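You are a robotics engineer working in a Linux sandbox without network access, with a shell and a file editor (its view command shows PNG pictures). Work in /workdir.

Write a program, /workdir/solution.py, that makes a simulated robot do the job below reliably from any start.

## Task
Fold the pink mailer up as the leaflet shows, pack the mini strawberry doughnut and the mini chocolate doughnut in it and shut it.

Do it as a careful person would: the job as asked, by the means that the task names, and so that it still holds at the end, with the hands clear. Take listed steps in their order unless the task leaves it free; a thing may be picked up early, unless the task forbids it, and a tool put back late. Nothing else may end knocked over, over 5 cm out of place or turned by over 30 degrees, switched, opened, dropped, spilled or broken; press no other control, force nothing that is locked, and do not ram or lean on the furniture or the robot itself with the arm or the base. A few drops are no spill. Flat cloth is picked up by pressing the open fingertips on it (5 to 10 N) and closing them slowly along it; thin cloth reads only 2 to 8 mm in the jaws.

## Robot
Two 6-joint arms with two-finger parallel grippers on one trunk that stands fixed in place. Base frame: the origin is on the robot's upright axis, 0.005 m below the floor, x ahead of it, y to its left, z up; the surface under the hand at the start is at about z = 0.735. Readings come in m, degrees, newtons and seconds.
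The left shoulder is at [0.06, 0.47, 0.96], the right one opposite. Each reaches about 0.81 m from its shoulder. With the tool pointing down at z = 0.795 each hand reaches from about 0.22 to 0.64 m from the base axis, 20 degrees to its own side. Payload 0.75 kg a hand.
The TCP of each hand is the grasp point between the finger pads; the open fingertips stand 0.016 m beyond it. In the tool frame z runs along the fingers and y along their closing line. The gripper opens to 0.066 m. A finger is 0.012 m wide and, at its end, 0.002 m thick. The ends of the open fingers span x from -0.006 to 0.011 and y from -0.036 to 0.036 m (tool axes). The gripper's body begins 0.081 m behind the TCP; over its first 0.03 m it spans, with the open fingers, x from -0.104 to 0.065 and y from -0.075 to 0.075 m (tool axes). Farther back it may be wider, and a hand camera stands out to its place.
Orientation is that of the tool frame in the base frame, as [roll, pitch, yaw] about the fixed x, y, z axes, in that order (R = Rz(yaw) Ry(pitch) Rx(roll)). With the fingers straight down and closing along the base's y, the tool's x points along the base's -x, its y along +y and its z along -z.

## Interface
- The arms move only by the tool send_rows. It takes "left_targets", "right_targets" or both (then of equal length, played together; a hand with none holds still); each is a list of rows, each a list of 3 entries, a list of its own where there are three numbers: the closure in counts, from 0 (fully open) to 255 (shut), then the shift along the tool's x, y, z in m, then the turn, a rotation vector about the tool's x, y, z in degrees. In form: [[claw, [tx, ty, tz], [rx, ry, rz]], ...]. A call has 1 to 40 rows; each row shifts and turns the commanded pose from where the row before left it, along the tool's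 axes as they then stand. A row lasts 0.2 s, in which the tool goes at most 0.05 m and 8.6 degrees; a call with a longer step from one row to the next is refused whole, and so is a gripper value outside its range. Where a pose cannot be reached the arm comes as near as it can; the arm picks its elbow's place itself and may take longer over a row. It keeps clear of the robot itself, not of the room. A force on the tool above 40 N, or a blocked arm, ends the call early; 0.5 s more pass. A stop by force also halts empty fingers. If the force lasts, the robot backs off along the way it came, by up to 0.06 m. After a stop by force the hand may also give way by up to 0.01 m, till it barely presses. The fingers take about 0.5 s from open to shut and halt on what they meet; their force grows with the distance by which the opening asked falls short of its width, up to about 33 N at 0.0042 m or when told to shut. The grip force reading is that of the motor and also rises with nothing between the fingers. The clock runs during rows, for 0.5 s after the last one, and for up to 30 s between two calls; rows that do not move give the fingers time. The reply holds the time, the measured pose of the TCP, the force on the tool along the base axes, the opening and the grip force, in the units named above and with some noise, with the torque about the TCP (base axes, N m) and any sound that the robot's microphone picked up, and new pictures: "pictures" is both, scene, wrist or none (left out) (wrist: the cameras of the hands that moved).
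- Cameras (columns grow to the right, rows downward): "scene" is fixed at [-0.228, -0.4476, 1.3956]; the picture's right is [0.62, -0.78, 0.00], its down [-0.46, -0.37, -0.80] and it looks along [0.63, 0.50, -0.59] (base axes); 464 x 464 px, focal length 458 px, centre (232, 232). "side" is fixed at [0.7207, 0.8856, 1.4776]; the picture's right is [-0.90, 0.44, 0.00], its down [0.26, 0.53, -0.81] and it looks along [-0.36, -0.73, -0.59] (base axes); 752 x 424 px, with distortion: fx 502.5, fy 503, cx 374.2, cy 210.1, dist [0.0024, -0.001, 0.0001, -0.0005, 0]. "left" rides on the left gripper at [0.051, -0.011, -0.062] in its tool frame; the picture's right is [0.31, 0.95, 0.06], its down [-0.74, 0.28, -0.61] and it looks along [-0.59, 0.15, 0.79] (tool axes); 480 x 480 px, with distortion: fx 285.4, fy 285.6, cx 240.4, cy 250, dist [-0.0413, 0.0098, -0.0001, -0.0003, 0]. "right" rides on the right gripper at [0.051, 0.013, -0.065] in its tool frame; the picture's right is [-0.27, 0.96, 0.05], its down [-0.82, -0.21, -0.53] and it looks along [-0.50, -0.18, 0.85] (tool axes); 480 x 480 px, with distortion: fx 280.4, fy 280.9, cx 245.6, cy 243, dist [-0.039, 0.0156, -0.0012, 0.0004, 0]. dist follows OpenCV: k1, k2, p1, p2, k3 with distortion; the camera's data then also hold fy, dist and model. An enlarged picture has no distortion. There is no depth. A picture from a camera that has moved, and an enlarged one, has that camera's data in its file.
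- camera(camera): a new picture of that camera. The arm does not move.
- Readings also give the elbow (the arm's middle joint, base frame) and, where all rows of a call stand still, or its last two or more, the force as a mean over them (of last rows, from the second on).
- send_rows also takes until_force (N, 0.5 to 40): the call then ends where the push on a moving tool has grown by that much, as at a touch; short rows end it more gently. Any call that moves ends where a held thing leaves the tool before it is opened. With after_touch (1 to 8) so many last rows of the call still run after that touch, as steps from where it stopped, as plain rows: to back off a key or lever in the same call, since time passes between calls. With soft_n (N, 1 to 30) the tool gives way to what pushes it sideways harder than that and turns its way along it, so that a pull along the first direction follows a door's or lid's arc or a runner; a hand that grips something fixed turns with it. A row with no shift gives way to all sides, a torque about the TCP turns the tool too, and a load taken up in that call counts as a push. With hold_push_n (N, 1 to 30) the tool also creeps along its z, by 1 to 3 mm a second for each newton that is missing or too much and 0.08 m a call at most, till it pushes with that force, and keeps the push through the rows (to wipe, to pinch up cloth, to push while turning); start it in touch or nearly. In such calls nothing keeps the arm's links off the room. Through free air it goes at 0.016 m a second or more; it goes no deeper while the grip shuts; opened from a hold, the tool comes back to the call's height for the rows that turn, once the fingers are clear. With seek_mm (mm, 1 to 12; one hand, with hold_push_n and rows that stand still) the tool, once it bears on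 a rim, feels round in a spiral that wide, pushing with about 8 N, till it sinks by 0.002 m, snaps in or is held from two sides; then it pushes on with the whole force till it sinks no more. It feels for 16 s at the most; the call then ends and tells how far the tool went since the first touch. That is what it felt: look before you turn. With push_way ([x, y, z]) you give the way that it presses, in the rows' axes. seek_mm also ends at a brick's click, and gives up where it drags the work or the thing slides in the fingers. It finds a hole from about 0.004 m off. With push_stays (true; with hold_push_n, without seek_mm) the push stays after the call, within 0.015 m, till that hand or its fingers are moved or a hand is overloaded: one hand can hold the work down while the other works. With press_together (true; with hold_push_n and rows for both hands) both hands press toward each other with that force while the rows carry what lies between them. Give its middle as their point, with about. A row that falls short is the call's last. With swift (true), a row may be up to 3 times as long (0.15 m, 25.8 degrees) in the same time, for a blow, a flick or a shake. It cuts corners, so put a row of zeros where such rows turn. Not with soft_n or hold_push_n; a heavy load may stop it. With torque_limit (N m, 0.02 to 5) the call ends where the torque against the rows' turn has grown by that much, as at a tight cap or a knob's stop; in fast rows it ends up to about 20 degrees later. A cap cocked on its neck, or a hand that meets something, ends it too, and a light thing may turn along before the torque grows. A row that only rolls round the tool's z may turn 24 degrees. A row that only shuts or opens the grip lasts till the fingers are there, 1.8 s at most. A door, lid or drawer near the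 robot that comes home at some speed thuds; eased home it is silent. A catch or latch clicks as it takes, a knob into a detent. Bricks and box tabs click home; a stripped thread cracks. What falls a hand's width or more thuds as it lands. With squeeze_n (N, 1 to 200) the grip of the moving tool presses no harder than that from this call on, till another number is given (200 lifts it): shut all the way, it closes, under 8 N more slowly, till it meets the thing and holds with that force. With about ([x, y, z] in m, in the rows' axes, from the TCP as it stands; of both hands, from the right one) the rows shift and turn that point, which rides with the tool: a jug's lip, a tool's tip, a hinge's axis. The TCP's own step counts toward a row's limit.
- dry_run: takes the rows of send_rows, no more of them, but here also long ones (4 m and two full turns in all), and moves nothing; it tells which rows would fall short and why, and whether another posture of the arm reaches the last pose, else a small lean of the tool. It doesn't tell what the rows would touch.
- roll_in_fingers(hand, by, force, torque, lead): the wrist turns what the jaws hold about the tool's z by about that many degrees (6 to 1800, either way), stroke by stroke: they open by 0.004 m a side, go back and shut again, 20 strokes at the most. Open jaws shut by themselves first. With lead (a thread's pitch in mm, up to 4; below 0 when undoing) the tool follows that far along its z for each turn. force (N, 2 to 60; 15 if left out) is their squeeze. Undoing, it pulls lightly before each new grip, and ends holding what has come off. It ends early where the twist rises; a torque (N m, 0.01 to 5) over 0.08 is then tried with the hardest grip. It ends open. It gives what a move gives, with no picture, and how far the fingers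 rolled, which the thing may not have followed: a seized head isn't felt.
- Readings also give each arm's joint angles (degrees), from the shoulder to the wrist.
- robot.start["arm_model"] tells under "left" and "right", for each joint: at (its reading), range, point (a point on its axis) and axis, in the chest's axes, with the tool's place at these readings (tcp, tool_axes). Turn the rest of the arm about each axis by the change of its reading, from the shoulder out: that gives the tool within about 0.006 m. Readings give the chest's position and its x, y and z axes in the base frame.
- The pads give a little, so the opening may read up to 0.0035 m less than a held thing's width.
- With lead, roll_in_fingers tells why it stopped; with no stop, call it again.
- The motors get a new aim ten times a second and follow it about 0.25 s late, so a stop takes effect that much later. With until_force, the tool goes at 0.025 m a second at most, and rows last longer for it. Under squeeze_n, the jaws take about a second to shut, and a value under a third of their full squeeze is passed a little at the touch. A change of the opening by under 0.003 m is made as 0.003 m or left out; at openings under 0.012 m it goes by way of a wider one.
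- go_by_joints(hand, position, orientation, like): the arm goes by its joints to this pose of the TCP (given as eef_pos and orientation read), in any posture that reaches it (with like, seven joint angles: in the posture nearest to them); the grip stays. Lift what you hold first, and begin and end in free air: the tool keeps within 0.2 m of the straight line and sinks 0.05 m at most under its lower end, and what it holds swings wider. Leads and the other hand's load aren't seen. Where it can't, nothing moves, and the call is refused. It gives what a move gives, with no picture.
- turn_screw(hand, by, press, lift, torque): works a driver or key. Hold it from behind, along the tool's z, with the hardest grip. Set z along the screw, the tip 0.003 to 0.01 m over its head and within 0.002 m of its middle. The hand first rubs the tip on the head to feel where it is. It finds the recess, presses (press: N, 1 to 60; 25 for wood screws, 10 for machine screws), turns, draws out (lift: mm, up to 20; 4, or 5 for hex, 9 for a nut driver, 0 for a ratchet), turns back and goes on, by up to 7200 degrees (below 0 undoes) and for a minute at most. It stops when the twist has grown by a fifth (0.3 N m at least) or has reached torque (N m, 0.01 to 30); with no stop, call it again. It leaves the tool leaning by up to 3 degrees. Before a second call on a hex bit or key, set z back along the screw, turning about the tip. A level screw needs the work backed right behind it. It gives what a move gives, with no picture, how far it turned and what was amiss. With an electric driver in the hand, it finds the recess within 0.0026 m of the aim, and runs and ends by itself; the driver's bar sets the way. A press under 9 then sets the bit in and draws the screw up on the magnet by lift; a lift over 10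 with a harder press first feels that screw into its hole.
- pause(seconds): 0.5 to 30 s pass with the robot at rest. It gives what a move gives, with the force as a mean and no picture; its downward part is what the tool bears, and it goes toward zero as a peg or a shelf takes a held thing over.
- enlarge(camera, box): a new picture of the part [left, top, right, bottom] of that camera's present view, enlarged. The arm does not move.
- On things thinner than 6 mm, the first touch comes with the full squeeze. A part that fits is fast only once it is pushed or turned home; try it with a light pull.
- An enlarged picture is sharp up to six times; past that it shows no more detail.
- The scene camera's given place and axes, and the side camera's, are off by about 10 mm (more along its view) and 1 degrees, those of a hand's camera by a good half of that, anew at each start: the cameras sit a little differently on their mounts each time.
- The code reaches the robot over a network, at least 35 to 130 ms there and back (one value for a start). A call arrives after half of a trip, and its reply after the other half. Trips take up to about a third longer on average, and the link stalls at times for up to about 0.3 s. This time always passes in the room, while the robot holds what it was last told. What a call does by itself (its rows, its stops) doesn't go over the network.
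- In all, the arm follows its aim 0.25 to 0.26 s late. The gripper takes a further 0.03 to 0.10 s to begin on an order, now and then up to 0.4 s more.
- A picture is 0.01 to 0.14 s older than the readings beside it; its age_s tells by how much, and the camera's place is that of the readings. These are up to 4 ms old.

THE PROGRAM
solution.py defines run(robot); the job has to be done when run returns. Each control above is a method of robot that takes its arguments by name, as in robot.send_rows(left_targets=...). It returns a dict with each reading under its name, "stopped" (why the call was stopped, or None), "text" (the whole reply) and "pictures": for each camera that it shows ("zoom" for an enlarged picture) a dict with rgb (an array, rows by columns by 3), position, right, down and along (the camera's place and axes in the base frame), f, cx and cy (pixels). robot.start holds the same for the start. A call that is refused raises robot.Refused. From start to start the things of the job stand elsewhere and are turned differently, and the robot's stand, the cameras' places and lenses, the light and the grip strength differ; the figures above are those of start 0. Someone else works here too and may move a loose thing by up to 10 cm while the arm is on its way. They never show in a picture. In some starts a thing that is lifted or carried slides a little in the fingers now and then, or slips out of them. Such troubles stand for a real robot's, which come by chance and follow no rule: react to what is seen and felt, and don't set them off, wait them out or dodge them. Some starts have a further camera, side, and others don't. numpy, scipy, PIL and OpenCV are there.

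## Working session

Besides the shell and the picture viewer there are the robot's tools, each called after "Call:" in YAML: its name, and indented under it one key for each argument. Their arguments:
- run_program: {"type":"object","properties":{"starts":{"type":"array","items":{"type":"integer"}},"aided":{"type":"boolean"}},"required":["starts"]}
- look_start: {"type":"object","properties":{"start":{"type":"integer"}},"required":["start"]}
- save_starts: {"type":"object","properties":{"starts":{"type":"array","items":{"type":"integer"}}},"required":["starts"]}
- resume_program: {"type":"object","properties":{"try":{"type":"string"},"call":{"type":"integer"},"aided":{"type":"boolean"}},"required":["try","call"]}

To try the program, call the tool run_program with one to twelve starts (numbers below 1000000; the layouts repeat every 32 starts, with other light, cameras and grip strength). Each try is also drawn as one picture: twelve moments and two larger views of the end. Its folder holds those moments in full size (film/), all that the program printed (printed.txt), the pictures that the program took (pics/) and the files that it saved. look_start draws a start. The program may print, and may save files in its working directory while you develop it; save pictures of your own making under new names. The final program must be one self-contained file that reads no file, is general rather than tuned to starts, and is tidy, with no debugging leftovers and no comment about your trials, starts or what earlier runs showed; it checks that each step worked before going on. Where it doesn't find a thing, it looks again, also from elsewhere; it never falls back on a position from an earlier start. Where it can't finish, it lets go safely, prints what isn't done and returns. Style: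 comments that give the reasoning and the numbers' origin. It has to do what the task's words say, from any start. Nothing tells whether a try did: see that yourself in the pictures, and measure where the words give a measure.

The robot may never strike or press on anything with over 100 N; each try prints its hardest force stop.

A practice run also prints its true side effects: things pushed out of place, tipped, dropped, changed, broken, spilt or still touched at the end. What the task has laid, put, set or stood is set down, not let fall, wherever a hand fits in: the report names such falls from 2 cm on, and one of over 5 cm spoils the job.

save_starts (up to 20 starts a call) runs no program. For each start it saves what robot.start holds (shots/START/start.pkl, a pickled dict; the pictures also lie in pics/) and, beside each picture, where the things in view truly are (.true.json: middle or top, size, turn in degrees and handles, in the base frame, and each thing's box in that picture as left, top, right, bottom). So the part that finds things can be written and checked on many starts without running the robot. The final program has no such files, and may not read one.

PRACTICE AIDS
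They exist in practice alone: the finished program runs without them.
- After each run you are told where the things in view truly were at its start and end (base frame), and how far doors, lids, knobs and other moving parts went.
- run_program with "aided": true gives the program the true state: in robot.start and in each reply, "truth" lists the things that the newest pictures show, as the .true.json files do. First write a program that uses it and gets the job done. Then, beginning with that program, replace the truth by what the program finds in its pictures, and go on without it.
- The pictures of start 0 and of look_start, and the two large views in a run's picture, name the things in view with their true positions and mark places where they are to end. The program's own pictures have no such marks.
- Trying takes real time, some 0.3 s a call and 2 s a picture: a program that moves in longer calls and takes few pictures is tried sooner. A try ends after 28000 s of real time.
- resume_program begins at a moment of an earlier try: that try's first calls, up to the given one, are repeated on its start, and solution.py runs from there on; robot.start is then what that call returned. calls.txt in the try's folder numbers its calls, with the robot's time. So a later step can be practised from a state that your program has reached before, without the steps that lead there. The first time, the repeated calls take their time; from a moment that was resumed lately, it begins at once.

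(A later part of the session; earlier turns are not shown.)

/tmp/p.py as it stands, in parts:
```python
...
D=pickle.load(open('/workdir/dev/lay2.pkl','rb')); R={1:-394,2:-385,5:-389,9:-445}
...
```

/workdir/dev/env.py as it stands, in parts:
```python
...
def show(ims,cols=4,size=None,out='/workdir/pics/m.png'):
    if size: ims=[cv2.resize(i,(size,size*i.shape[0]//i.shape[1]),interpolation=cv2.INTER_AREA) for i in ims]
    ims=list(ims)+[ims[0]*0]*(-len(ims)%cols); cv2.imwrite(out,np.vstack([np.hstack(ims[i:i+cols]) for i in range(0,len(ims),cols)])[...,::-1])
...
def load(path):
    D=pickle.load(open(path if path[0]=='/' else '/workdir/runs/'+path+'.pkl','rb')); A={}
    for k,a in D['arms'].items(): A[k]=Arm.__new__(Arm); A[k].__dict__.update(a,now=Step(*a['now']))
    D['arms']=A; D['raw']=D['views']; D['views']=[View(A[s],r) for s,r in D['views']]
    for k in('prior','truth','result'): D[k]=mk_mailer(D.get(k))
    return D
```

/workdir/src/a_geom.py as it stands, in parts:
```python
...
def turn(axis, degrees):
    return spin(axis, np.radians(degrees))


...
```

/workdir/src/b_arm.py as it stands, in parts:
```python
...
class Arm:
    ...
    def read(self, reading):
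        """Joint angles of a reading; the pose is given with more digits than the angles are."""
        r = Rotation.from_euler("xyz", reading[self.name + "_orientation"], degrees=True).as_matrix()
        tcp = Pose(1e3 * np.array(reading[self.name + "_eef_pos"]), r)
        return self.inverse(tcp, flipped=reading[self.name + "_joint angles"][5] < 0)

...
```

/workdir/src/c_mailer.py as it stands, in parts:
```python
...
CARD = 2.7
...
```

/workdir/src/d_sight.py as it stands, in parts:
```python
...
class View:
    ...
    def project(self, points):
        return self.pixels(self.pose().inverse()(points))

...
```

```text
truly, at the end (base frame, m): pink mailer middle [0.366, -0.03, 0.735], turned -92.0 degrees; pink mailer right wall top middle [0.362, -0.12, 0.806], turned to 94.6 degrees (shut 90.0, open 0.0); pink mailer left wall top middle [0.369, 0.06, 0.806], turned to 94.7 degrees (shut 90.0, open 0.0); pink mailer right outer wall middle [0.362, -0.123, 0.771], turned to 89.6 degrees (shut 90.0, open 0.0); pink mailer right lid wing middle [0.365, -0.108, 0.779], turned to 99.2 degrees (shut 90.0, open 0.0); pink mailer right inner wall middle [0.362, -0.116, 0.771], turned to 84.8 degrees (shut 90.0, open 0.0); pink mailer left outer wall middle [0.369, 0.064, 0.771], turned to 89.6 degrees (shut 90.0, open 0.0); pink mailer left lid wing middle [0.371, 0.049, 0.779], turned to 96.1 degrees (shut 90.0, open 0.0); pink mailer left front ear middle [0.342, 0.061, 0.769], turned to 89.4 degrees (shut 90.0, open 0.0); pink mailer left inner wall middle [0.369, 0.057, 0.771], turned to 84.7 degrees (shut 90.0, open 0.0); pink mailer lid middle [0.366, -0.03, 0.804], turned to 91.5 degrees (shut 90.0, open 0.0); pink mailer tuck flap middle [0.321, -0.028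, 0.77], turned to 88.1 degrees (shut 90.0, open 0.0); pink mailer front wall middle [0.318, -0.028, 0.771], turned to 89.3 degrees (shut 90.0, open 0.0); pink mailer back wall middle [0.412, -0.032, 0.771], turned to 91.1 degrees (shut 90.0, open 0.0); leaflet middle [0.744, -0.2, 0.866], turned -97.0 degrees
truly, parts that move: pink mailer left wall top turns from 90 (shut) to 0 (open) degrees: -0 at the start, -0 to 99.4 on the way, 94.7 at the end; pink mailer left outer wall turns from 90 (shut) to 0 (open) degrees: -0 at the start, -0 to 90.7 on the way, 89.6 at the end; pink mailer left inner wall turns from 90 (shut) to 0 (open) degrees: -0 at the start, -0 to 106.2 on the way, 84.7 at the end; pink mailer left back ear turns from 90 (shut) to 0 (open) degrees: 0 at the start, -2.9 to 156.5 on the way, 89.4 at the end; pink mailer right back ear turns from 90 (shut) to 0 (open) degrees: 0 at the start, -3.7 to 152.6 on the way, 89.4 at the end; pink mailer left front ear turns from 90 (shut) to 0 (open) degrees: -0 at the start, -1.3 to 168.8 on the way, 89.4 at the end; pink mailer left lid wing turns from 90 (shut) to 0 (open) degrees: 0 at the start, -3.5 to 163.6 on the way, 96.1 at the end; pink mailer right lid wing turns from 90 (shut) to 0 (open) degrees: 0 at the start, -1 to 169.1 on the way, 99.2 at the end

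start 4: the program ran to its end; ended at 1420 s after 820 calls; force stops 0; side effects: none; picture: runs/068_start4/film.png
truly, at the start (base frame, m): pink mailer middle [0.3, 0.021, 0.731], turned -100.0 degrees; mini strawberry doughnut middle [0.514, 0.235, 0.744], turned -5.0 degrees; pink mailer inside top [0.304, 0.02, 0.733], turned -100.0 degrees; mini chocolate doughnut middle [0.407, -0.319, 0.744], turned 138.0 degrees; pink mailer left outer wall middle [0.322, 0.148, 0.731], turned to -0.0 degrees (shut 90.0, open 0.0); pink mailer left wall top middle [0.329, 0.187, 0.731], turned to -0.0 degrees (shut 90.0, open 0.0); pink mailer left back ear middle [0.399, 0.116, 0.731], turned to 0.0 degrees (shut 90.0, open 0.0); pink mailer right wall top middle [0.271, -0.144, 0.731], turned to -0.0 degrees (shut 90.0, open 0.0); pink mailer right inner wall middle [0.265, -0.182, 0.731], turned to -0.0 degrees (shut 90.0, open 0.0); pink mailer right outer wall middle [0.278, -0.106, 0.731], turned to -0.0 degrees (shut 90.0, open 0.0); pink mailer right back ear middle [0.361, -0.102, 0.731], turned to 0.0 degrees (shut 90.0, open 0.0); pink mailer left front ear middle [0.239, 0.144, 0.731], turned to -0.0 degrees (shut 90.0, open 0.0); pink mailer left inner wall middle [0.335, 0.224, 0.731], turned to -0.0 degrees (shut 90.0, open 0.0); pink mailer back wall middle [0.382, 0.007, 0.731], turned to -0.0 degrees (shut 90.0, open 0.0); pink mailer front wall middle [0.218, 0.035, 0.731], turned to -0.0 degrees (shut 90.0, open 0.0); pink mailer left lid wing middle [0.479, 0.1, 0.731], turned to 0.0 degrees (shut 90.0, open 0.0)
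truly, at the end (base frame, m): pink mailer middle [0.403, -0.022, 0.731], turned -88.0 degrees; mini strawberry doughnut middle [0.397, 0.026, 0.747], turned -2.0 degrees; mini chocolate doughnut middle [0.4, -0.054, 0.747], turned -177.0 degrees; pink mailer right wall top middle [0.406, -0.112, 0.802], turned to 94.6 degrees (shut 90.0, open 0.0); pink mailer right lid wing middle [0.401, -0.1, 0.808], turned to 98.7 degrees (shut 90.0, open 0.0); pink mailer left wall top middle [0.399, 0.068, 0.802], turned to 94.7 degrees (shut 90.0, open 0.0); pink mailer left lid wing middle [0.394, 0.057, 0.807], turned to 96.6 degrees (shut 90.0, open 0.0); pink mailer right outer wall middle [0.406, -0.115, 0.767], turned to 89.6 degrees (shut 90.0, open 0.0); pink mailer left outer wall middle [0.399, 0.072, 0.767], turned to 89.6 degrees (shut 90.0, open 0.0); pink mailer tuck flap middle [0.344, -0.024, 0.845], turned to 54.3 degrees (shut 90.0, open 0.0); pink mailer left inner wall middle [0.399, 0.065, 0.767], turned to 84.7 degrees (shut 90.0, open 0.0); pink mailer lid middle [0.411, -0.021, 0.829], turned to 53.4 degrees (shut 90.0, open 0.0); pink mailer front wall middle [0.356, -0.024, 0.767], turned to 90.7 degrees (shut 90.0, open 0.0); pink mailer back wall middle [0.449, -0.02, 0.767], turned to 91.1 degrees (shut 90.0, open 0.0); leaflet middle [0.718, -0.032, 0.862], turned -91.0 degrees
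truly, parts that move: pink mailer left outer wall turns from 90 (shut) to 0 (open) degrees: -0 at the start, -0 to 90.7 on the way, 89.6 at the end; pink mailer left wall top turns from 90 (shut) to 0 (open) degrees: -0 at the start, -0 to 99.2 on the way, 94.7 at the end; pink mailer left back ear turns from 90 (shut) to 0 (open) degrees: 0 at the start, -2.5 to 153.7 on the way, 89.4 at the end; pink mailer right wall top turns from 90 (shut) to 0 (open) degrees: -0 at the start, -0.1 to 99.3 on the way, 94.6 at the end; pink mailer right inner wall turns from 90 (shut) to 0 (open) degrees: -0 at the start, -0 to 106.1 on the way, 84.8 at the end; pink mailer right outer wall turns from 90 (shut) to 0 (open) degrees: -0 at the start, -0 to 90.6 on the way, 89.6 at the end; pink mailer right back ear turns from 90 (shut) to 0 (open) degrees: 0 at the start, -3.2 to 155.7 on the way, 89.4 at the end; pink mailer left front ear turns from 90 (shut) to 0 (open) degrees: -0 at the start, -1.7 to 169.7 on the way, 89.4 at the end

start 7: the program ran to its end; ended at 1430 s after 803 calls; force stops 0; side effects: none; picture: runs/068_start7/film.png
truly, at the start (base frame, m): pink mailer middle [0.278, 0.076, 0.725], turned -84.0 degrees; mini strawberry doughnut middle [0.412, 0.283, 0.738], turned -161.0 degrees; pink mailer inside top [0.282, 0.077, 0.727], turned -84.0 degrees; mini chocolate doughnut middle [0.473, -0.208, 0.738], turned -158.0 degrees; pink mailer right wall top middle [0.295, -0.091, 0.725], turned to -0.0 degrees (shut 90.0, open 0.0); pink mailer right inner wall middle [0.299, -0.128, 0.725], turned to -0.0 degrees (shut 90.0, open 0.0); pink mailer right outer wall middle [0.291, -0.052, 0.725], turned to -0.0 degrees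 (shut 90.0, open 0.0); pink mailer right back ear middle [0.37, -0.026, 0.725], turned to 0.0 degrees (shut 90.0, open 0.0); pink mailer left back ear middle [0.348, 0.195, 0.725], turned to 0.0 degrees (shut 90.0, open 0.0); pink mailer left lid wing middle [0.43, 0.2, 0.725], turned to 0.0 degrees (shut 90.0, open 0.0); pink mailer left wall top middle [0.262, 0.243, 0.725], turned to -0.0 degrees (shut 90.0, open 0.0); pink mailer left outer wall middle [0.265, 0.205, 0.725], turned to -0.0 degrees (shut 90.0, open 0.0); pink mailer right lid wing middle [0.451, -0.015, 0.725], turned to 0.0 degrees (shut 90.0, open 0.0); pink mailer left inner wall middle [0.258, 0.281, 0.725], turned to -0.0 degrees (shut 90.0, open 0.0); pink mailer right front ear middle [0.208, -0.042, 0.725], turned to -0.0 degrees (shut 90.0, open 0.0); pink mailer back wall middle [0.361, 0.085, 0.725], turned to -0.0 degrees (shut 90.0, open 0.0)
truly, at the end (base frame, m): pink mailer middle [0.373, 0.028, 0.726], turned -89.0 degrees; pink mailer right wall top middle [0.374, -0.062, 0.796], turned to 94.8 degrees (shut 90.0, open 0.0); pink mailer left wall top middle [0.372, 0.118, 0.796], turned to 94.7 degrees (shut 90.0, open 0.0); pink mailer right outer wall middle [0.374, -0.065, 0.761], turned to 89.6 degrees (shut 90.0, open 0.0); pink mailer left outer wall middle [0.372, 0.122, 0.761], turned to 89.6 degrees (shut 90.0, open 0.0); pink mailer right lid wing middle [0.377, -0.05, 0.769], turned to 98.3 degrees (shut 90.0, open 0.0); pink mailer left lid wing middle [0.375, 0.107, 0.769], turned to 96.9 degrees (shut 90.0, open 0.0); pink mailer right inner wall middle [0.374, -0.058, 0.761], turned to 84.6 degrees (shut 90.0, open 0.0); pink mailer left inner wall middle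 [0.372, 0.114, 0.761], turned to 84.7 degrees (shut 90.0, open 0.0); pink mailer left front ear middle [0.345, 0.118, 0.76], turned to 89.4 degrees (shut 90.0, open 0.0); pink mailer lid middle [0.373, 0.028, 0.794], turned to 91.5 degrees (shut 90.0, open 0.0); pink mailer front wall middle [0.325, 0.027, 0.761], turned to 89.3 degrees (shut 90.0, open 0.0); pink mailer tuck flap middle [0.328, 0.027, 0.76], turned to 88.1 degrees (shut 90.0, open 0.0); pink mailer back wall middle [0.42, 0.029, 0.761], turned to 91.1 degrees (shut 90.0, open 0.0); leaflet middle [0.702, 0.077, 0.857], turned -85.0 degrees
truly, parts that move: pink mailer right wall top turns from 90 (shut) to 0 (open) degrees: -0 at the start, -0 to 99.3 on the way, 94.8 at the end; pink mailer right inner wall turns from 90 (shut) to 0 (open) degrees: -0 at the start, -0 to 100 on the way, 84.6 at the end; pink mailer right outer wall turns from 90 (shut) to 0 (open) degrees: -0 at the start, -0 to 90.7 on the way, 89.6 at the end; pink mailer right back ear turns from 90 (shut) to 0 (open) degrees: 0 at the start, -3.8 to 154.5 on the way, 89.4 at the end; pink mailer left back ear turns from 90 (shut) to 0 (open) degrees: 0 at the start, -4.8 to 156.8 on the way, 89.4 at the end; pink mailer left lid wing turns from 90 (shut) to 0 (open) degrees: 0 at the start, -2.5 to 165 on the way, 96.9 at the end; pink mailer left wall top turns from 90 (shut) to 0 (open) degrees: -0 at the start, -0.1 to 99.1 on the way, 94.7 at the end; pink mailer left outer wall turns from 90 (shut) to 0 (open) degrees: -0 at the start, -0 to 90.5 on the way, 89.6 at the end

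start 11: the program ran to its end; ended at 1320 s after 737 calls; force stops 0; side effects: none; picture: runs/068_start11/film.png
truly, at the start (base frame, m): pink mailer middle [0.353, -0.076, 0.726], turned -115.0 degrees; mini strawberry doughnut middle [0.578, -0.342, 0.739], turned -99.0 degrees; pink mailer inside top [0.356, -0.078, 0.727], turned -115.0 degrees; mini chocolate doughnut middle [0.568, 0.105, 0.739], turned -85.0 degrees; pink mailer right back ear middle [0.38, -0.211, 0.726], turned to 0.0 degrees (shut 90.0, open 0.0); pink mailer right inner wall middle [0.266, -0.262, 0.726], turned to -0.0 degrees (shut 90.0, open 0.0); pink mailer right wall top middle [0.282, -0.228, 0.726], turned to -0.0 degrees (shut 90.0, open 0.0); pink mailer right outer wall middle [0.298, -0.193, 0.726], turned to -0.0 degrees (shut 90.0, open 0.0); pink mailer right lid wing middle [0.455, -0.243, 0.726], turned to 0.0 degrees (shut 90.0, open 0.0); pink mailer right front ear middle [0.232, -0.142, 0.726], turned to -0.0 degrees (shut 90.0, open 0.0); pink mailer back wall middle [0.428, -0.111, 0.726], turned to -0.0 degrees (shut 90.0, open 0.0); pink mailer lid middle [0.502, -0.146, 0.726], turned to -0.0 degrees (shut 90.0, open 0.0); pink mailer tuck flap middle [0.572, -0.178, 0.726], turned to -0.0 degrees (shut 90.0, open 0.0); pink mailer front wall middle [0.278, -0.041, 0.726], turned to -0.0 degrees (shut 90.0, open 0.0); pink mailer left back ear middle [0.473, -0.01, 0.726], turned to 0.0 degrees (shut 90.0, open 0.0); pink mailer left lid wing middle [0.546, -0.047, 0.726], turned to 0.0 degrees (shut 90.0, open 0.0)
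truly, at the end (base frame, m): pink mailer middle [0.369, -0.035, 0.726], turned -91.0 degrees; pink mailer right wall top middle [0.367, -0.125, 0.797], turned to 94.7 degrees (shut 90.0, open 0.0); pink mailer left wall top middle [0.371, 0.055, 0.797], turned to 94.6 degrees (shut 90.0, open 0.0); pink mailer right outer wall middle [0.366, -0.128, 0.762], turned to 89.6 degrees (shut 90.0, open 0.0); pink mailer right lid wing middle [0.37, -0.114, 0.769], turned to 97.0 degrees (shut 90.0, open 0.0); pink mailer left lid wing middle [0.374, 0.047, 0.769], turned to 89.3 degrees (shut 90.0, open 0.0); pink mailer left outer wall middle [0.371, 0.059, 0.762], turned to 89.6 degrees (shut 90.0, open 0.0); pink mailer right inner wall middle [0.367, -0.121, 0.762], turned to 84.7 degrees (shut 90.0, open 0.0); pink mailer left inner wall middle [0.371, 0.051, 0.762], turned to 84.8 degrees (shut 90.0, open 0.0); pink mailer lid middle [0.369, -0.035, 0.795], turned to 91.5 degrees (shut 90.0, open 0.0); pink mailer tuck flap middle [0.324, -0.034, 0.761], turned to 88.1 degrees (shut 90.0, open 0.0); pink mailer front wall middle [0.321, -0.034, 0.761], turned to 89.3 degrees (shut 90.0, open 0.0); pink mailer back wall middle [0.416, -0.036, 0.761], turned to 91.1 degrees (shut 90.0, open 0.0); leaflet middle [0.735, -0.086, 0.857], turned -94.0 degrees
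truly, parts that move: pink mailer right back ear turns from 90 (shut) to 0 (open) degrees: 0 at the start, -3.9 to 157.7 on the way, 89.4 at the end; pink mailer right inner wall turns from 90 (shut) to 0 (open) degrees: -0 at the start, -0 to 99.9 on the way, 84.7 at the end; pink mailer right wall top turns from 90 (shut) to 0 (open) degrees: -0 at the start, -0.1 to 99.5 on the way, 94.7 at the end; pink mailer right outer wall turns from 90 (shut) to 0 (open) degrees: -0 at the start, -0 to 90.5 on the way, 89.6 at the end; pink mailer right lid wing turns from 90 (shut) to 0 (open) degrees: 0 at the start, -0.5 to 165.4 on the way, 97 at the end; pink mailer right front ear turns from 90 (shut) to 0 (open) degrees: -0 at the start, -0.1 to 159.7 on the way, 89.4 at the end; pink mailer back wall turns from 90 (shut) to 0 (open) degrees: -0 at the start, -0 to 136.7 on the way, 91.1 at the end; pink mailer lid turns from 90 (shut) to 0 (open) degrees: -0 at the start, -2 to 91.5 on the way, 91.5 at the end

start 18: the program ran to its end; ended at 119 s after 90 calls; force stops 0; side effects: none; picture: runs/068_start18/film.png
truly, at the start (base frame, m): pink mailer middle [0.32, -0.154, 0.724], turned -99.0 degrees; mini strawberry doughnut middle [0.387, -0.396, 0.736], turned -79.0 degrees; pink mailer inside top [0.324, -0.155, 0.725], turned -99.0 degrees; mini chocolate doughnut middle [0.414, 0.118, 0.736], turned 59.0 degrees; pink mailer left wall top middle [0.347, 0.012, 0.724], turned to -0.0 degrees (shut 90.0, open 0.0); pink mailer left inner wall middle [0.353, 0.049, 0.724], turned to -0.0 degrees (shut 90.0, open 0.0); pink mailer left outer wall middle [0.341, -0.027, 0.724], turned to -0.0 degrees (shut 90.0, open 0.0);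 pink mailer left back ear middle [0.418, -0.058, 0.724], turned to 0.0 degrees (shut 90.0, open 0.0); pink mailer left front ear middle [0.258, -0.031, 0.724], turned to -0.0 degrees (shut 90.0, open 0.0); pink mailer left lid wing middle [0.498, -0.074, 0.724], turned to 0.0 degrees (shut 90.0, open 0.0); pink mailer right inner wall middle [0.286, -0.357, 0.724], turned to -0.0 degrees (shut 90.0, open 0.0); pink mailer back wall middle [0.402, -0.168, 0.724], turned to -0.0 degrees (shut 90.0, open 0.0); pink mailer front wall middle [0.238, -0.14, 0.724], turned to -0.0 degrees (shut 90.0, open 0.0); pink mailer right wall top middle [0.292, -0.32, 0.724], turned to -0.0 degrees (shut 90.0, open 0.0); pink mailer right back ear middle [0.382, -0.277, 0.724], turned to 0.0 degrees (shut 90.0, open 0.0); pink mailer right lid wing middle [0.463, -0.287, 0.724], turned to 0.0 degrees (shut 90.0, open 0.0)
truly, at the end (base frame, m): pink mailer middle [0.32, -0.154, 0.724], turned -99.0 degrees; mini strawberry doughnut middle [0.387, -0.396, 0.736], turned -79.0 degrees; pink mailer inside top [0.324, -0.155, 0.725], turned -99.0 degrees; mini chocolate doughnut middle [0.414, 0.118, 0.736], turned 59.0 degrees; pink mailer right inner wall middle [0.286, -0.357, 0.724], turned to -0.0 degrees (shut 90.0, open 0.0); pink mailer right wall top middle [0.292, -0.32, 0.724], turned to -0.0 degrees (shut 90.0, open 0.0); pink mailer right outer wall middle [0.298, -0.281, 0.724], turned to -0.0 degrees (shut 90.0, open 0.0); pink mailer right back ear middle [0.382, -0.277, 0.724], turned to 0.0 degrees (shut 90.0, open 0.0); pink mailer right lid wing middle [0.463, -0.287, 0.724], turned to 0.0 degrees (shut 90.0, open 0.0); pink mailer right front ear middle [0.221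, -0.25, 0.724], turned to -0.0 degrees (shut 90.0, open 0.0); pink mailer back wall middle [0.402, -0.168, 0.724], turned to -0.0 degrees (shut 90.0, open 0.0); pink mailer lid middle [0.482, -0.181, 0.724], turned to -0.0 degrees (shut 90.0, open 0.0); pink mailer front wall middle [0.238, -0.14, 0.724], turned to -0.0 degrees (shut 90.0, open 0.0); pink mailer tuck flap middle [0.558, -0.194, 0.724], turned to -0.0 degrees (shut 90.0, open 0.0); hopper lid middle [0.319, -0.72, 0.739], turned -54.0 degrees
truly, parts that move: pink mailer left wall top turns from 90 (shut) to 0 (open) degrees: -0 at the start, -0 to -0 on the way, -0 at the end; pink mailer left inner wall turns from 90 (shut) to 0 (open) degrees: -0 at the start, -0 to -0 on the way, -0 at the end; pink mailer left outer wall turns from 90 (shut) to 0 (open) degrees: -0 at the start, -0 to -0 on the way, -0 at the end; pink mailer left back ear turns from 90 (shut) to 0 (open) degrees: 0 at the start, 0 to 0 on the way, 0 at the end; pink mailer left front ear turns from 90 (shut) to 0 (open) degrees: -0 at the start, -0 to -0 on the way, -0 at the end; pink mailer left lid wing turns from 90 (shut) to 0 (open) degrees: 0 at the start, 0 to 0 on the way, 0 at the end; pink mailer right inner wall turns from 90 (shut) to 0 (open) degrees: -0 at the start, -0 to -0 on the way, -0 at the end; pink mailer back wall turns from 90 (shut) to 0 (open) degrees: -0 at the start, -0 to -0 on the way, -0 at the end

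start 20: the program ran to its end; ended at 1388 s after 792 calls; force stops 0; side effects: none; picture: runs/068_start20/film.png
truly, at the start (base frame, m): pink mailer middle [0.348, -0.013, 0.736], turned -67.0 degrees; mini strawberry doughnut middle [0.312, 0.261, 0.749], turned -64.0 degrees; pink mailer inside top [0.352, -0.012, 0.737], turned -67.0 degrees; mini chocolate doughnut middle [0.628, -0.222, 0.749], turned 6.0 degrees; pink mailer left wall top middle [0.284, 0.142, 0.736], turned to -0.0 degrees (shut 90.0, open 0.0); pink mailer left inner wall middle [0.269, 0.177, 0.736], turned to -0.0 degrees (shut 90.0, open 0.0); pink mailer left outer wall middle [0.299, 0.106, 0.736], turned to -0.0 degrees (shut 90.0, open 0.0); pink mailer left back ear middle [0.381, 0.12, 0.736], turned to 0.0 degrees (shut 90.0, open 0.0); pink mailer left lid wing middle [0.458, 0.149, 0.736], turned to 0.0 degrees (shut 90.0, open 0.0); pink mailer left front ear middle [0.231, 0.058, 0.736], turned to -0.0 degrees (shut 90.0, open 0.0); pink mailer back wall middle [0.425, 0.019, 0.736], turned to -0.0 degrees (shut 90.0, open 0.0); pink mailer lid middle [0.5, 0.05, 0.736], turned to -0.0 degrees (shut 90.0, open 0.0); pink mailer front wall middle [0.272, -0.045, 0.736], turned to -0.0 degrees (shut 90.0, open 0.0); hopper lid middle [0.609, -0.552, 0.751], turned -71.0 degrees; pink mailer tuck flap middle [0.572, 0.08, 0.736], turned to -0.0 degrees (shut 90.0, open 0.0); pink mailer right back ear middle [0.466, -0.084, 0.736], turned to 0.0 degrees (shut 90.0, open 0.0)
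truly, at the end (base frame, m): pink mailer right wall top middle [0.37, -0.107, 0.806], turned to 94.7 degrees (shut 90.0, open 0.0); pink mailer left wall top middle [0.366, 0.073, 0.806], turned to 94.7 degrees (shut 90.0, open 0.0); pink mailer right outer wall middle [0.37, -0.111, 0.771], turned to 89.6 degrees (shut 90.0, open 0.0); pink mailer left outer wall middle [0.366, 0.076, 0.771], turned to 89.6 degrees (shut 90.0, open 0.0); pink mailer left lid wing middle [0.369, 0.063, 0.779], turned to 93.9 degrees (shut 90.0, open 0.0); pink mailer right lid wing middle [0.373, -0.096, 0.779], turned to 97.3 degrees (shut 90.0, open 0.0); pink mailer right inner wall middle [0.37, -0.103, 0.772], turned to 84.7 degrees (shut 90.0, open 0.0); pink mailer left inner wall middle [0.366, 0.069, 0.772], turned to 84.7 degrees (shut 90.0, open 0.0); pink mailer lid middle [0.368, -0.017, 0.805], turned to 91.5 degrees (shut 90.0, open 0.0); pink mailer front wall middle [0.32, -0.018, 0.771], turned to 89.3 degrees (shut 90.0, open 0.0); pink mailer tuck flap middle [0.323, -0.018, 0.771], turned to 88.1 degrees (shut 90.0, open 0.0); pink mailer back wall middle [0.415, -0.016, 0.771], turned to 91.1 degrees (shut 90.0, open 0.0)
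truly, parts that move: pink mailer left wall top turns from 90 (shut) to 0 (open) degrees: -0 at the start, -0 to 99.8 on the way, 94.7 at the end; pink mailer left inner wall turns from 90 (shut) to 0 (open) degrees: -0 at the start, -0 to 100.6 on the way, 84.7 at the end; pink mailer left outer wall turns from 90 (shut) to 0 (open) degrees: -0 at the start, -0 to 90.5 on the way, 89.6 at the end; pink mailer left back ear turns from 90 (shut) to 0 (open) degrees: 0 at the start, -1.8 to 154.2 on the way, 89.4 at the end; pink mailer left lid wing turns from 90 (shut) to 0 (open) degrees: 0 at the start, -0.8 to 160.3 on the way, 93.9 at the end; pink mailer left front ear turns from 90 (shut) to 0 (open) degrees: -0 at the start, -0.1 to 158.6 on the way, 89.4 at the end; pink mailer back wall turns from 90 (shut) to 0 (open) degrees: -0 at the start, -0 to 135.6 on the way, 91.1 at the end; pink mailer lid turns from 90 (shut) to 0 (open) degrees: -0 at the start, -0.5 to 91.5 on the way, 91.5 at the end

start 31: the program ran to its end; ended at 1780 s after 1049 calls; force stops 0; side effects: none; picture: runs/068_start31/film.png
truly, at the start (base frame, m): pink mailer middle [0.281, -0.032, 0.74], turned -69.0 degrees; mini strawberry doughnut middle [0.371, -0.299, 0.752], turned 44.0 degrees; pink mailer inside top [0.285, -0.031, 0.741], turned -69.0 degrees; mini chocolate doughnut middle [0.443, 0.271, 0.752], turned 162.0 degrees; pink mailer right outer wall middle [0.327, -0.153, 0.74], turned to -0.0 degrees (shut 90.0, open 0.0); pink mailer right wall top middle [0.341, -0.189, 0.74], turned to -0.0 degrees (shut 90.0, open 0.0); pink mailer right back ear middle [0.397, -0.107, 0.74], turned to 0.0 degrees (shut 90.0, open 0.0);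 pink mailer right front ear middle [0.244, -0.165, 0.74], turned to -0.0 degrees (shut 90.0, open 0.0); pink mailer right inner wall middle [0.354, -0.225, 0.74], turned to -0.0 degrees (shut 90.0, open 0.0); pink mailer back wall middle [0.359, -0.003, 0.74], turned to -0.0 degrees (shut 90.0, open 0.0); pink mailer front wall middle [0.204, -0.062, 0.74], turned to -0.0 degrees (shut 90.0, open 0.0); pink mailer right lid wing middle [0.472, -0.075, 0.74], turned to 0.0 degrees (shut 90.0, open 0.0); pink mailer lid middle [0.435, 0.026, 0.74], turned to -0.0 degrees (shut 90.0, open 0.0); pink mailer left outer wall middle [0.235, 0.088, 0.74], turned to -0.0 degrees (shut 90.0, open 0.0); pink mailer left wall top middle [0.221, 0.124, 0.74], turned to -0.0 degrees (shut 90.0, open 0.0); pink mailer left back ear middle [0.318, 0.1, 0.74], turned to 0.0 degrees (shut 90.0, open 0.0)
truly, at the end (base frame, m): pink mailer middle [0.359, 0.016, 0.74], turned -90.0 degrees; pink mailer right wall top middle [0.359, -0.075, 0.81], turned to 94.6 degrees (shut 90.0, open 0.0); pink mailer left wall top middle [0.36, 0.106, 0.81], turned to 94.5 degrees (shut 90.0, open 0.0); pink mailer right outer wall middle [0.359, -0.078, 0.775], turned to 89.6 degrees (shut 90.0, open 0.0); pink mailer right lid wing middle [0.362, -0.065, 0.783], turned to 92.5 degrees (shut 90.0, open 0.0); pink mailer right inner wall middle [0.359, -0.071, 0.775], turned to 84.8 degrees (shut 90.0, open 0.0); pink mailer left outer wall middle [0.36, 0.109, 0.775], turned to 89.6 degrees (shut 90.0, open 0.0); pink mailer left lid wing middle [0.362, 0.095, 0.783], turned to 96.3 degrees (shut 90.0, open 0.0); pink mailer left inner wall middle [0.36, 0.102, 0.775], turned to 84.9 degrees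 (shut 90.0, open 0.0); pink mailer lid middle [0.36, 0.016, 0.809], turned to 91.5 degrees (shut 90.0, open 0.0); pink mailer tuck flap middle [0.315, 0.016, 0.774], turned to 88.1 degrees (shut 90.0, open 0.0); pink mailer front wall middle [0.312, 0.016, 0.775], turned to 89.3 degrees (shut 90.0, open 0.0); pink mailer back wall middle [0.406, 0.015, 0.775], turned to 91.1 degrees (shut 90.0, open 0.0); leaflet middle [0.687, 0.034, 0.871], turned -83.0 degrees
truly, parts that move: pink mailer right outer wall turns from 90 (shut) to 0 (open) degrees: -0 at the start, -0 to 90.4 on the way, 89.6 at the end; pink mailer right wall top turns from 90 (shut) to 0 (open) degrees: -0 at the start, -0 to 99.6 on the way, 94.6 at the end; pink mailer right back ear turns from 90 (shut) to 0 (open) degrees: 0 at the start, -2.5 to 151.7 on the way, 89.4 at the end; pink mailer right front ear turns from 90 (shut) to 0 (open) degrees: -0 at the start, -0.1 to 160.4 on the way, 89.6 at the end; pink mailer right inner wall turns from 90 (shut) to 0 (open) degrees: -0 at the start, -0 to 100.6 on the way, 84.8 at the end; pink mailer back wall turns from 90 (shut) to 0 (open) degrees: -0 at the start, -0 to 136.6 on the way, 91.1 at the end; pink mailer front wall turns from 90 (shut) to 0 (open) degrees: -0 at the start, -0 to 134.8 on the way, 89.3 at the end; pink mailer right lid wing turns from 90 (shut) to 0 (open) degrees: 0 at the start, -6.7 to 166.1 on the way, 92.5 at the end
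```

```bash
cd /workdir; mkdir -p keep/src068 && cp src/*.py keep/src068/; for s in 1 2 4 18 5 14 22 29 7 11 20 31; do echo "== $s"; dev/lg 068 $s | grep -E 'PRINT|Trouble|Error|>>.*(stopped|slip|thud|left the)' | cut -c1-170 | uniq -c | head -14; done
```

```text
== 1
      5 PRINT there is no room within reach to put a doughnut aside
      1 PRINT it is not so that the doughnuts are out of the way
      4 PRINT there is no room within reach to put a doughnut aside
      1 PRINT it is not so that the doughnuts are out of the way
      5 PRINT there is no room within reach to put a doughnut aside
      1 PRINT it is not so that the doughnuts are out of the way
      4 PRINT there is no room within reach to put a doughnut aside
      1 PRINT it is not so that the doughnuts are out of the way
      1 set_out:1853 < exp:2116 Trouble('it is not so that the blank lies square before the robot')
== 2
      1  >>#470 heard: click / stopped in row 8 (right hand): the held thing left the tool; the commanded pose is now the measured one
      1  >>#514 heard: click / stopped in row 8 (left hand): the held thing left the tool; the commanded pose is now the measured one
      1  >>#670 stopped in row 6 (left hand): the held thing left the tool; the commanded pose is now the measured one
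      1 PRINT a move was cut short: stopped in row 6 (left hand): the held thing left the tool; the commanded pose is now the measured one
      9 PRINT a doughnut is not found
      1 pack_doughnuts:1897 < exp:2116 Trouble('it is not so that both doughnuts are in the box')
== 4
      1 PRINT the right hand is blocked or has slipped off
      1 fold:1742 < close:1905 < exp:2116 Trouble('it is not so that the crease lid is folded')
== 18
      3 PRINT Looking again: the flat blank is not found
      1 get_bearings:1762 < exp:2116 Trouble('the things of the job are not found')
== 5
      1  >>#470 stopped in row 9 (left hand): the held thing left the tool; the commanded pose is now the measured one
      1  >>#513 heard: click / stopped in row 9 (right hand): the held thing left the tool; the commanded pose is now the measured one
== 14
      2 PRINT Looking again: the flat blank is not seen well enough
      1  >>#602 heard: click / stopped in row 8 (right hand): the held thing left the tool; the commanded pose is now the measured one
      1  >>#688 stopped in row 8 (left hand): the held thing left the tool; the commanded pose is now the measured one
== 22
      1 PRINT a doughnut has been moved
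      1  >>#329 stopped in row 23 (left hand): the held thing left the tool; the commanded pose is now the measured one
      1  >>#554 stopped in row 7 (right hand): the held thing left the tool; the commanded pose is now the measured one
      1  >>#598 heard: click / stopped in row 8 (left hand): the held thing left the tool; the commanded pose is now the measured one
== 29
      1  >>#434 stopped in row 8 (right hand): the held thing left the tool; the commanded pose is now the measured one
      1 PRINT a doughnut has been moved
== 7
      1  >>#467 stopped in row 4 (right hand): the held thing left the tool; the commanded pose is now the measured one
      1  >>#469 heard: click / stopped in row 8 (right hand): the held thing left the tool; the commanded pose is now the measured one
      1  >>#513 stopped in row 7 (left hand): the held thing left the tool; the commanded pose is now the measured one
== 11
      1  >>#401 stopped in row 8 (left hand): the held thing left the tool; the commanded pose is now the measured one
      1  >>#445 heard: click / stopped in row 8 (right hand): the held thing left the tool; the commanded pose is now the measured one
      1  >>#706 stopped in row 17 (right hand): the held thing left the tool; the commanded pose is now the measured one
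== 20
      1  >>#457 stopped in row 8 (right hand): the held thing left the tool; the commanded pose is now the measured one
      1  >>#503 heard: click / stopped in row 9 (left hand): the held thing left the tool; the commanded pose is now the measured one
== 31
      1  >>#246 stopped in row 23 (right hand): the held thing left the tool; the commanded pose is now the measured one
      1  >>#475 stopped in row 9 (left hand): the held thing left the tool; the commanded pose is now the measured one
      1  >>#518 heard: click / stopped in row 9 (right hand): the held thing left the tool; the commanded pose is now the measured one
      3 PRINT a doughnut is not found
```

```bash
cd /workdir && dev/lg 068 4 | tail -32 | cut -c1-190; echo; dev/lg 068 2 | sed -n '/SAVED box/,$p' | head -30 | cut -c1-150; echo; dev/lg 068 31 | sed -n '/SAVED box/,/SAVED packed/p' | head -50 | cut -c1-150; echo; dev/lg 068 1 | head -16 | cut -c1-150
```

```text
pack#603 0.85 (373.7 15.9 -1.2) ERR Lfe+12
inside [-0 35] true [0 35]
nut [440 -351] [440 -351 48]
under [0 0]
 picked#621 e[1 -2 -1] w50.3 | (373.7 15.9 -1.2) 
 in#627 e[-0 -2 0] w50.3 | (372.4 15.5 -2.1) 
pack#636 0.80 (370.8 15.4 -2.6) ERR Lfe+11
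inside [2 45] [1 -29] true [2 44] [1 -30]
SAVED packed 641
fold_wing#650 0.85 (371.9 15.4 -2.8) tilt1 ERR [-1 2.5 0.5] Lfe+11
fold_wing#672 0.90 (371.8 15.4 -3.1) Rw=99 ERR [0.1 2.5 0.3] Lfe+11
fold_wing#681 0.85 (372.0 15.2 -3.0) ERR [0.2 -1.5 0.1] Ro-5
fold_wing#703 0.87 (372.6 15.6 -3.1) Lw=98 ERR Lfe+11
SAVED wings 703
hold_front#711 0.92 (365.8 13.9 -0.3) tilt3 ERR [1.8 2.4 0.3] Lfe+11
 flap#719 e[-3 -1 2] w2.1 e[0 -2 -2] w2.5 | (368.8 15.2 0.7) front=88 lid=12 flap=94
fold_flap#734 0.86 (371.1 13.8 -1.0) lid=1 flap=54 ERR Lfe+11
 lead#742 e[-1 -0 4] w30.4 | (377.9 15.1 -0.5) front=89 lid=27 flap=107
 lead#746 e[5 -3 19] w31.6 | (379.0 16.4 -0.3) lid=48
PRINT the right hand is blocked or has slipped off
achieve#756 0.84 (376.4 -12.1 -1.5) lid=30 flap=63 ERR [0.6 1.6 0.1] Lfe+11 Lt-27 Lw-31 Rt-16
 lead#763 e[-2 1 -4] w31.2 | (398.9 -11.3 0.6) lid=48 flap=67
 lead#767 e[0 1 -3] w28.7 | (398.8 -11.0 0.5) tilt1 lid=73 flap=68
 lead#771 e[-0 3 -4] w58.4 | (398.3 -12.1 0.9) lid=84 flap=62
 lead#775 e[1 1 4] w62.3 | (398.3 -12.0 0.9) front=91 lid=87 flap=40
shut_lid#788 0.86 (396.3 -15.1 1.0) lid=53 flap=51 ERR Lt-27 Lw-31 Rt-17
 lead#795 e[-1 3 -9] w30.0 | (396.3 -15.1 1.0) flap=52
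 lead#799 e[1 2 -3] w29.8 | (395.1 -15.1 1.1) tilt2 lid=85
 lead#803 e[-0 3 -5] w59.1 | (402.8 -15.1 2.5) lid=84 flap=59
 lead#807 e[3 1 4] w59.6 | (402.8 -15.1 2.5) lid=87 flap=43
shut_lid#820 0.87 (399.3 -20.9 2.2) lid=53 flap=54 ERR Lt-27 Lw-31 Rt-17
fold:1742 < close:1905 < exp:2116 Trouble('it is not so that the crease lid is folded')

SAVED box 653
nut [592 219] [592 219 93]
under [-1 1]
 picked#666 e[2 -3 1] w50.4 | (371.2 39.4 -0.2) 
 >>#670 stopped in row 6 (left hand): the held thing left the tool; the commanded pose is now the measured one
PRINT a move was cut short: stopped in row 6 (left hand): the held thing left the tool; the commanded pose is now the measured one
achieve#680 0.77 (371.2 39.4 -0.2) ERR [-0.1 -1.3 0.3] Lfe+9 Lbe-4 Rfe+7
inside true [-5 57]
nut [362 -380] [351 -391 117]
nut [362 -384] [351 -392 114]
PRINT a doughnut is not found
achieve#773 0.82 (371.2 39.4 -0.2) ERR Lfe+11 Rfe+7
inside true [-5 57]
nut [362 -384] [351 -391 114]
nut [362 -384] [351 -392 117]
PRINT a doughnut is not found
achieve#866 0.86 (371.2 39.4 -0.2) ERR Lfe+11 Rfe+7
inside true [-5 57]
nut [362 -384] [351 -392 117]
nut [278 -204] None
nut [362 -384] [351 -392 114]
PRINT a doughnut is not found
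achieve#967 0.83 (371.2 39.4 -0.2) ERR Lfe+11 Rfe+7
inside true [-5 57]
nut [362 -384] [351 -392 117]
nut [274 -208] None
nut [362 -384] [351 -391 114]
PRINT a doughnut is not found
achieve#1068 0.85 (371.2 39.4 -0.2) ERR Lfe+11 Rfe+7
inside true [-5 57]

SAVED box 613
nut [435 -349] [435 -349 45]
under [0 2]
 picked#627 e[-0 2 -2] w50.2 | (358.3 17.5 0.3) 
 in#635 e[-1 -0 2] w50.2 | (358.0 17.5 0.3) 
pack#644 0.84 (356.1 17.5 0.3) ERR Lfe+7
inside [1 -38] true [1 -38]
nut [493 270] [493 270 72]
under [0 0]
 picked#662 e[0 -1 -1] w50.8 | (356.0 17.5 0.3) 
 in#669 e[1 -1 -1] w50.6 | (355.3 17.6 0.9) 
pack#678 0.82 (352.5 18.1 1.2) ERR Lfe+7
inside [6 -49] true [5 -49] [2 27]
inside [7 -49] true [5 -49] [2 27]
PRINT a doughnut is not found
achieve#762 0.84 (352.5 18.1 1.2) ERR [2.8 1.2 -0.3] Lfe+5
inside [4 -49] true [3 -49] [-1 27]
PRINT a doughnut is not found
achieve#841 0.83 (352.5 18.1 1.2) ERR [1.7 1.8 -0.4] Lfe+7 Lt-43 Li+34 Rfe-8
inside [4 -49] true [4 -50] [0 26]
PRINT a doughnut is not found
achieve#920 0.80 (352.5 18.1 1.2) ERR [2.4 1 -0.3] Lfe+10 Lt-54 Li+45 Rfe-8
inside [-1 30] [3 -48] true [3 -49] [-0 27]
SAVED packed 925

cal [277.5 -127.4 736.4 -32.5] leaflet (array([489., -313., 736]), -32.0)
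nut [574 -92] [571 -86 69]
nut [234 -392] [225 -400 72]
SAVED found 102
set_out#108 0.94 (277.4 -127.4 -32.5) ERR 
place [354 15] side 1 table -400.0 flat 278.0
nut [571 -86] [571 -86 72]
under [1 1]
 picked#121 e[1 -3 1] w53.3 | (277.4 -127.4 -32.5) 
nut [600 -80] [597 -76 99]
slide#142 0.94 (277.4 -127.4 -32.5) ERR 
 slid#153 e[-2 1 -2] w0.0 e[1 3 0] w0.0 | (294.9 0.9 -8.6) 
slide_to#169 0.90 (295.4 2.4 -8.5) ERR 
nut [597 -76] [597 -76 99]
PRINT there is no room within reach to put a doughnut aside
achieve#181 0.88 (295.4 2.4 -8.5) ERR 
```

```bash
cd /workdir && for s in 5 14 22 29 7 11 20 31; do echo "== $s"; dev/lg 068 $s | sed -n '/^fold_flap/,$p' | grep -v -E 'SAVED|end#' | sed 's/[LR][fb]e[+-][0-9]*//g; s/[LR][ti][+-][0-9]*//g' | cut -c1-130; done; ls runs/068_start4/pics | grep -i zoom | tail -12
```

```text
== 5
fold_flap#768 0.86 (367.4 -43.9 -1.3) lid=1 flap=58 ERR 
 lead#776 e[-1 -1 4] w31.9 | (366.3 -43.2 -1.3) lid=21 flap=114
 lead#780 e[-2 -0 -2] w31.2 | (371.2 -43.2 -1.3) lid=65 flap=111
 lead#784 e[2 2 -3] w59.7 | (369.3 -44.9 -1.3) lid=78 flap=100 Lw=96
 lead#788 e[-2 2 -3] w59.7 | (369.2 -44.9 -1.3) lid=92 flap=88
shut_lid#799 0.83 (369.3 -44.9 -1.4) ERR 
== 14
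fold_flap#989 0.76 (360.4 -32.8 1.7) lid=0 flap=58 ERR 
 lead#997 e[-0 -1 4] w32.5 | (360.6 -33.2 1.8) lid=21 flap=115
 lead#1001 e[-1 -0 -1] w30.4 | (363.6 -33.3 1.8) lid=64
 lead#1005 e[1 3 -4] w58.3 | (362.4 -31.2 1.6) front=90 lid=80 flap=99
 lead#1009 e[-2 3 -3] w61.4 | (362.4 -31.2 1.6) lid=92 flap=88
shut_lid#1020 0.77 (362.4 -31.2 1.6) ERR 
== 22
fold_flap#854 0.83 (360.8 -16.5 -0.0) lid=1 flap=55 ERR  
 lead#862 e[-0 -1 6] w29.7 | (364.2 -18.3 0.9) lid=22 flap=111
 lead#866 e[-1 -0 -3] w30.1 | (369.9 -16.7 1.3) lid=66 flap=107
 lead#870 e[-0 3 -6] w59.0 | (368.0 -15.0 1.5) lid=81 flap=98 Lw=92
 lead#874 e[-2 3 -4] w59.0 | (368.1 -15.0 1.5) lid=92 flap=88
shut_lid#885 0.84 (368.2 -15.0 1.5) ERR Lw+5
== 29
fold_flap#783 0.84 (359.3 -26.7 -1.5) lid=1 flap=56 ERR [0.8 1.9 0.3]  Lo-6
 lead#791 e[-1 -1 4] w29.7 | (363.1 -26.2 -1.6) front=90 lid=23 flap=114
 lead#795 e[-2 1 -2] w30.7 | (368.2 -28.3 -1.7) lid=64 flap=108
 lead#799 e[1 2 -3] w59.1 | (363.2 -29.4 -2.3) lid=76 flap=101
 lead#803 e[-2 3 -4] w59.1 | (363.2 -29.5 -2.3) lid=92 flap=88
shut_lid#814 0.77 (363.2 -29.5 -2.3) ERR [-0.9 2.6 0.2]  Lo-6
== 7
fold_flap#768 0.85 (375.4 29.6 1.4) flap=57 ERR [-2.6 2.3 0] Lo+6
 lead#776 e[-0 -0 4] w31.0 | (374.8 29.0 1.3) back=91 lid=22 flap=114
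 lead#780 e[-2 -0 -1] w30.1 | (377.0 28.2 0.8) lid=64
 lead#784 e[2 2 -3] w58.3 | (374.5 30.0 1.2) lid=77 flap=101
 lead#788 e[-2 2 -4] w61.6 | (374.7 30.0 1.4) lid=92 flap=88
shut_lid#799 0.84 (374.5 29.9 1.2) ERR Lo+6
== 11
fold_flap#700 0.85 (368.8 -31.6 0.1) flap=54 ERR [-3 1.9 0]
 >>#706 stopped in row 17 (right hand): the held thing left the tool; the commanded pose is now the measured one
 lead#710 e[1 -2 4] w29.6 | (370.1 -30.6 -0.3) front=90 back=91 lid=23 flap=115
 lead#714 e[-2 -1 -1] w29.6 | (372.6 -30.8 -0.7) lid=64 flap=110
 lead#718 e[1 2 -2] w59.2 | (368.7 -32.9 -1.0) lid=76 flap=102 Lw=91
 lead#722 e[-2 3 -4] w59.2 | (368.7 -32.9 -1.0) lid=92 flap=88 Lw=89
shut_lid#733 0.86 (368.7 -32.9 -1.0) ERR [2.1 4.2 0] lid-4 Lw+10
== 20
fold_flap#757 0.81 (363.2 -17.1 0.9) flap=54 ERR [-3.8 2.9 0.6] 
 lead#765 e[1 0 3] w31.4 | (361.5 -17.3 1.1) lid=21 flap=115
 lead#769 e[-1 -1 -1] w30.1 | (364.1 -19.2 0.9) lid=62
 lead#773 e[2 1 -3] w57.3 | (361.6 -17.3 1.2) lid=77 flap=101
 lead#777 e[-3 4 -5] w60.5 | (361.6 -17.2 1.1) lid=92 flap=88
shut_lid#788 0.82 (361.7 -17.3 1.2) ERR [-0.4 2.6 0.7] 
== 31
fold_flap#1018 0.72 (361.4 15.9 -0.0) flap=57 ERR     
 lead#1026 e[-0 -1 3] w30.8 | (360.3 16.1 -0.4) lid=23 flap=115
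 lead#1030 e[-1 -1 -2] w31.3 | (365.5 15.3 -0.1) lid=65 flap=110
 lead#1034 e[2 2 -3] w57.1 | (361.7 12.9 -0.7) lid=78 flap=100 Rw=93
 lead#1038 e[-2 3 -3] w60.5 | (361.6 12.9 -0.7) lid=92 flap=88
shut_lid#1047 0.80 (361.6 13.0 -0.7) ERR     Rw+5
809_zoom.json
809_zoom.png
813_zoom.json
813_zoom.png
833_zoom.json
833_zoom.png
837_zoom.json
837_zoom.png
841_zoom.json
841_zoom.png
845_zoom.json
845_zoom.png
```

```bash
cd /workdir && for s in 4 5 14 22 29 7 11 20 31; do echo "== $s $(dev/lg 068 $s | grep -E '^inside' | head -2 | tr '\n' ' ') $(dev/lg 068 $s | grep -E '^fold_wing' | grep -oE '[LR]w=[0-9]{2,3}|[LR]w[+-][0-9]+' | tr '\n' ' ') $(dev/lg 068 $s | grep -E 'picked' | grep -oE 'w[0-9.]+' | tr '\n' ' ')"; done
cat > dev/ins.py <<'E'
exec(open('/workdir/dev/env.py').read())
ims=[]
for a in sys.argv[1:]:
    r,s,i=a.split('/'); f=sorted(glob.glob('/workdir/runs/%s_start%s/inside_*'%(r,s)))[int(i)]; D=load(f); v=D['views'][0]; im=np.clip(v.rgb*1.3,0,255).astype('u1').copy()
    for p in D['nuts']:
        for q in v.project(np.array([p+18*Z+CARD*Z+24.5*turn(Z,a)[:,0] for a in range(0,360,20)])): cv2.circle(im,tuple(q.astype(int).tolist()),1,(0,255,0),-1)
    ims.append(im)
show(ims,3,420)
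E
python3 dev/ins.py 068/2/0 068/31/1 068/4/1
```

```text
== 4 inside [-0 35] true [0 35] inside [2 45] [1 -29] true [2 44] [1 -30]  Rw=99 Lw=98  w50.3 w50.3 w50.3 
== 5 inside [4 37] true [4 38] inside [7 46] [-1 -27] true [-2 -27] [7 46]  Rw=98 Lw=98  w50.2 w50.5 w50.2 
== 14 inside [-1 -39] true [0 -37] inside [-2 31] [-1 -40] true [1 -37] [2 31]  Lw=96 Rw=98  w53.6 w50.5 w50.8 
== 22 inside [-6 38] true [-6 38] inside [1 51] [1 -27] true [2 51] [1 -28]  Lw=98 Rw=101  w50.4 w50.6 w51.5 w50.4 
== 29 inside true inside [-0 -37] true [-0 -39]  Rw=99 Lw=96 Lw-5  w50.5 w50.5 w50.5 
== 7 inside [-2 -35] true [-0 -35] inside [10 25] [1 -43] true [3 28] [1 -43]  Lw=97 Rw=98  w50.4 w50.4 w50.4 w50.4 
== 11 inside [-4 35] true [-2 36] inside [0 47] [-0 -31] true [-2 -28] [4 48]  Rw=97 Lw=97  w52.2 w50.3 
== 20 inside [-3 -41] true [-4 -41] inside [-1 25] [-1 -50] true [1 25] [-2 -48]  Lw=94 Rw=97  w50.6 w50.9 w50.9 
== 31 inside [1 -38] true [1 -38] inside [6 -49] true [5 -49] [2 27]  Rw=98 Lw=96  w50.4 w50.2 w50.2 w50.8 
```

View /workdir/pics/m.png

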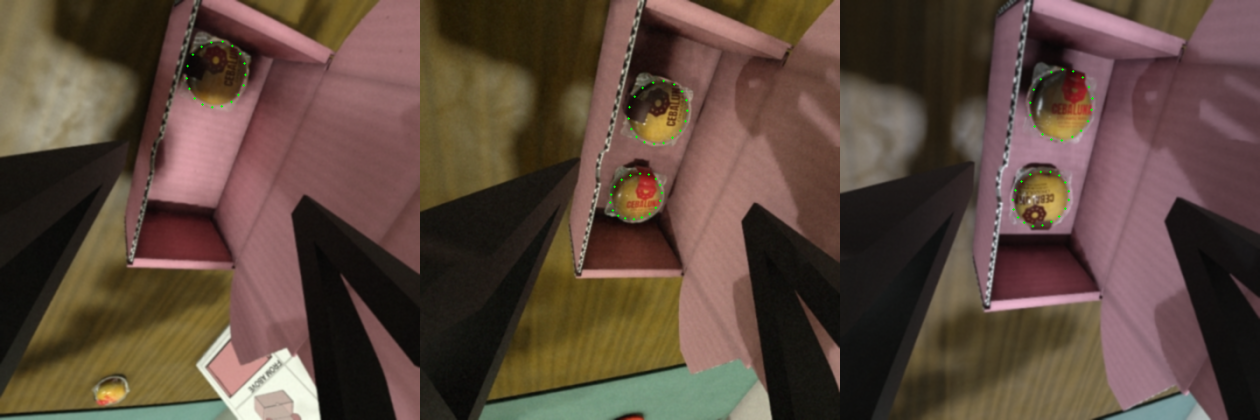

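```bash
cd /workdir && ls runs/068_start18/*.pkl runs/068_start14/cal*.pkl; cat > /tmp/a.py <<'E'
exec(open('/workdir/dev/env.py').read())
ims=[]
D=load(sorted(glob.glob('/workdir/runs/068_start18/cal_*'))[0]); V=D['views']
for v in (V[0],V[1],V[3],V[5]): ims.append(np.clip(v.rgb,0,255).astype('u1'))
for v in (V[0],V[1],V[3],V[5]): ims.append(np.dstack([v.pink*255,v.open*90,v.open*90]).astype('u1'))
show(ims,4,300)
E
python3 /tmp/a.py
```

```text
runs/068_start14/cal_0081.pkl
runs/068_start14/cal_0162.pkl
runs/068_start14/cal_0261.pkl
runs/068_start18/cal_0024.pkl
runs/068_start18/cal_0048.pkl
runs/068_start18/cal_0090.pkl
```

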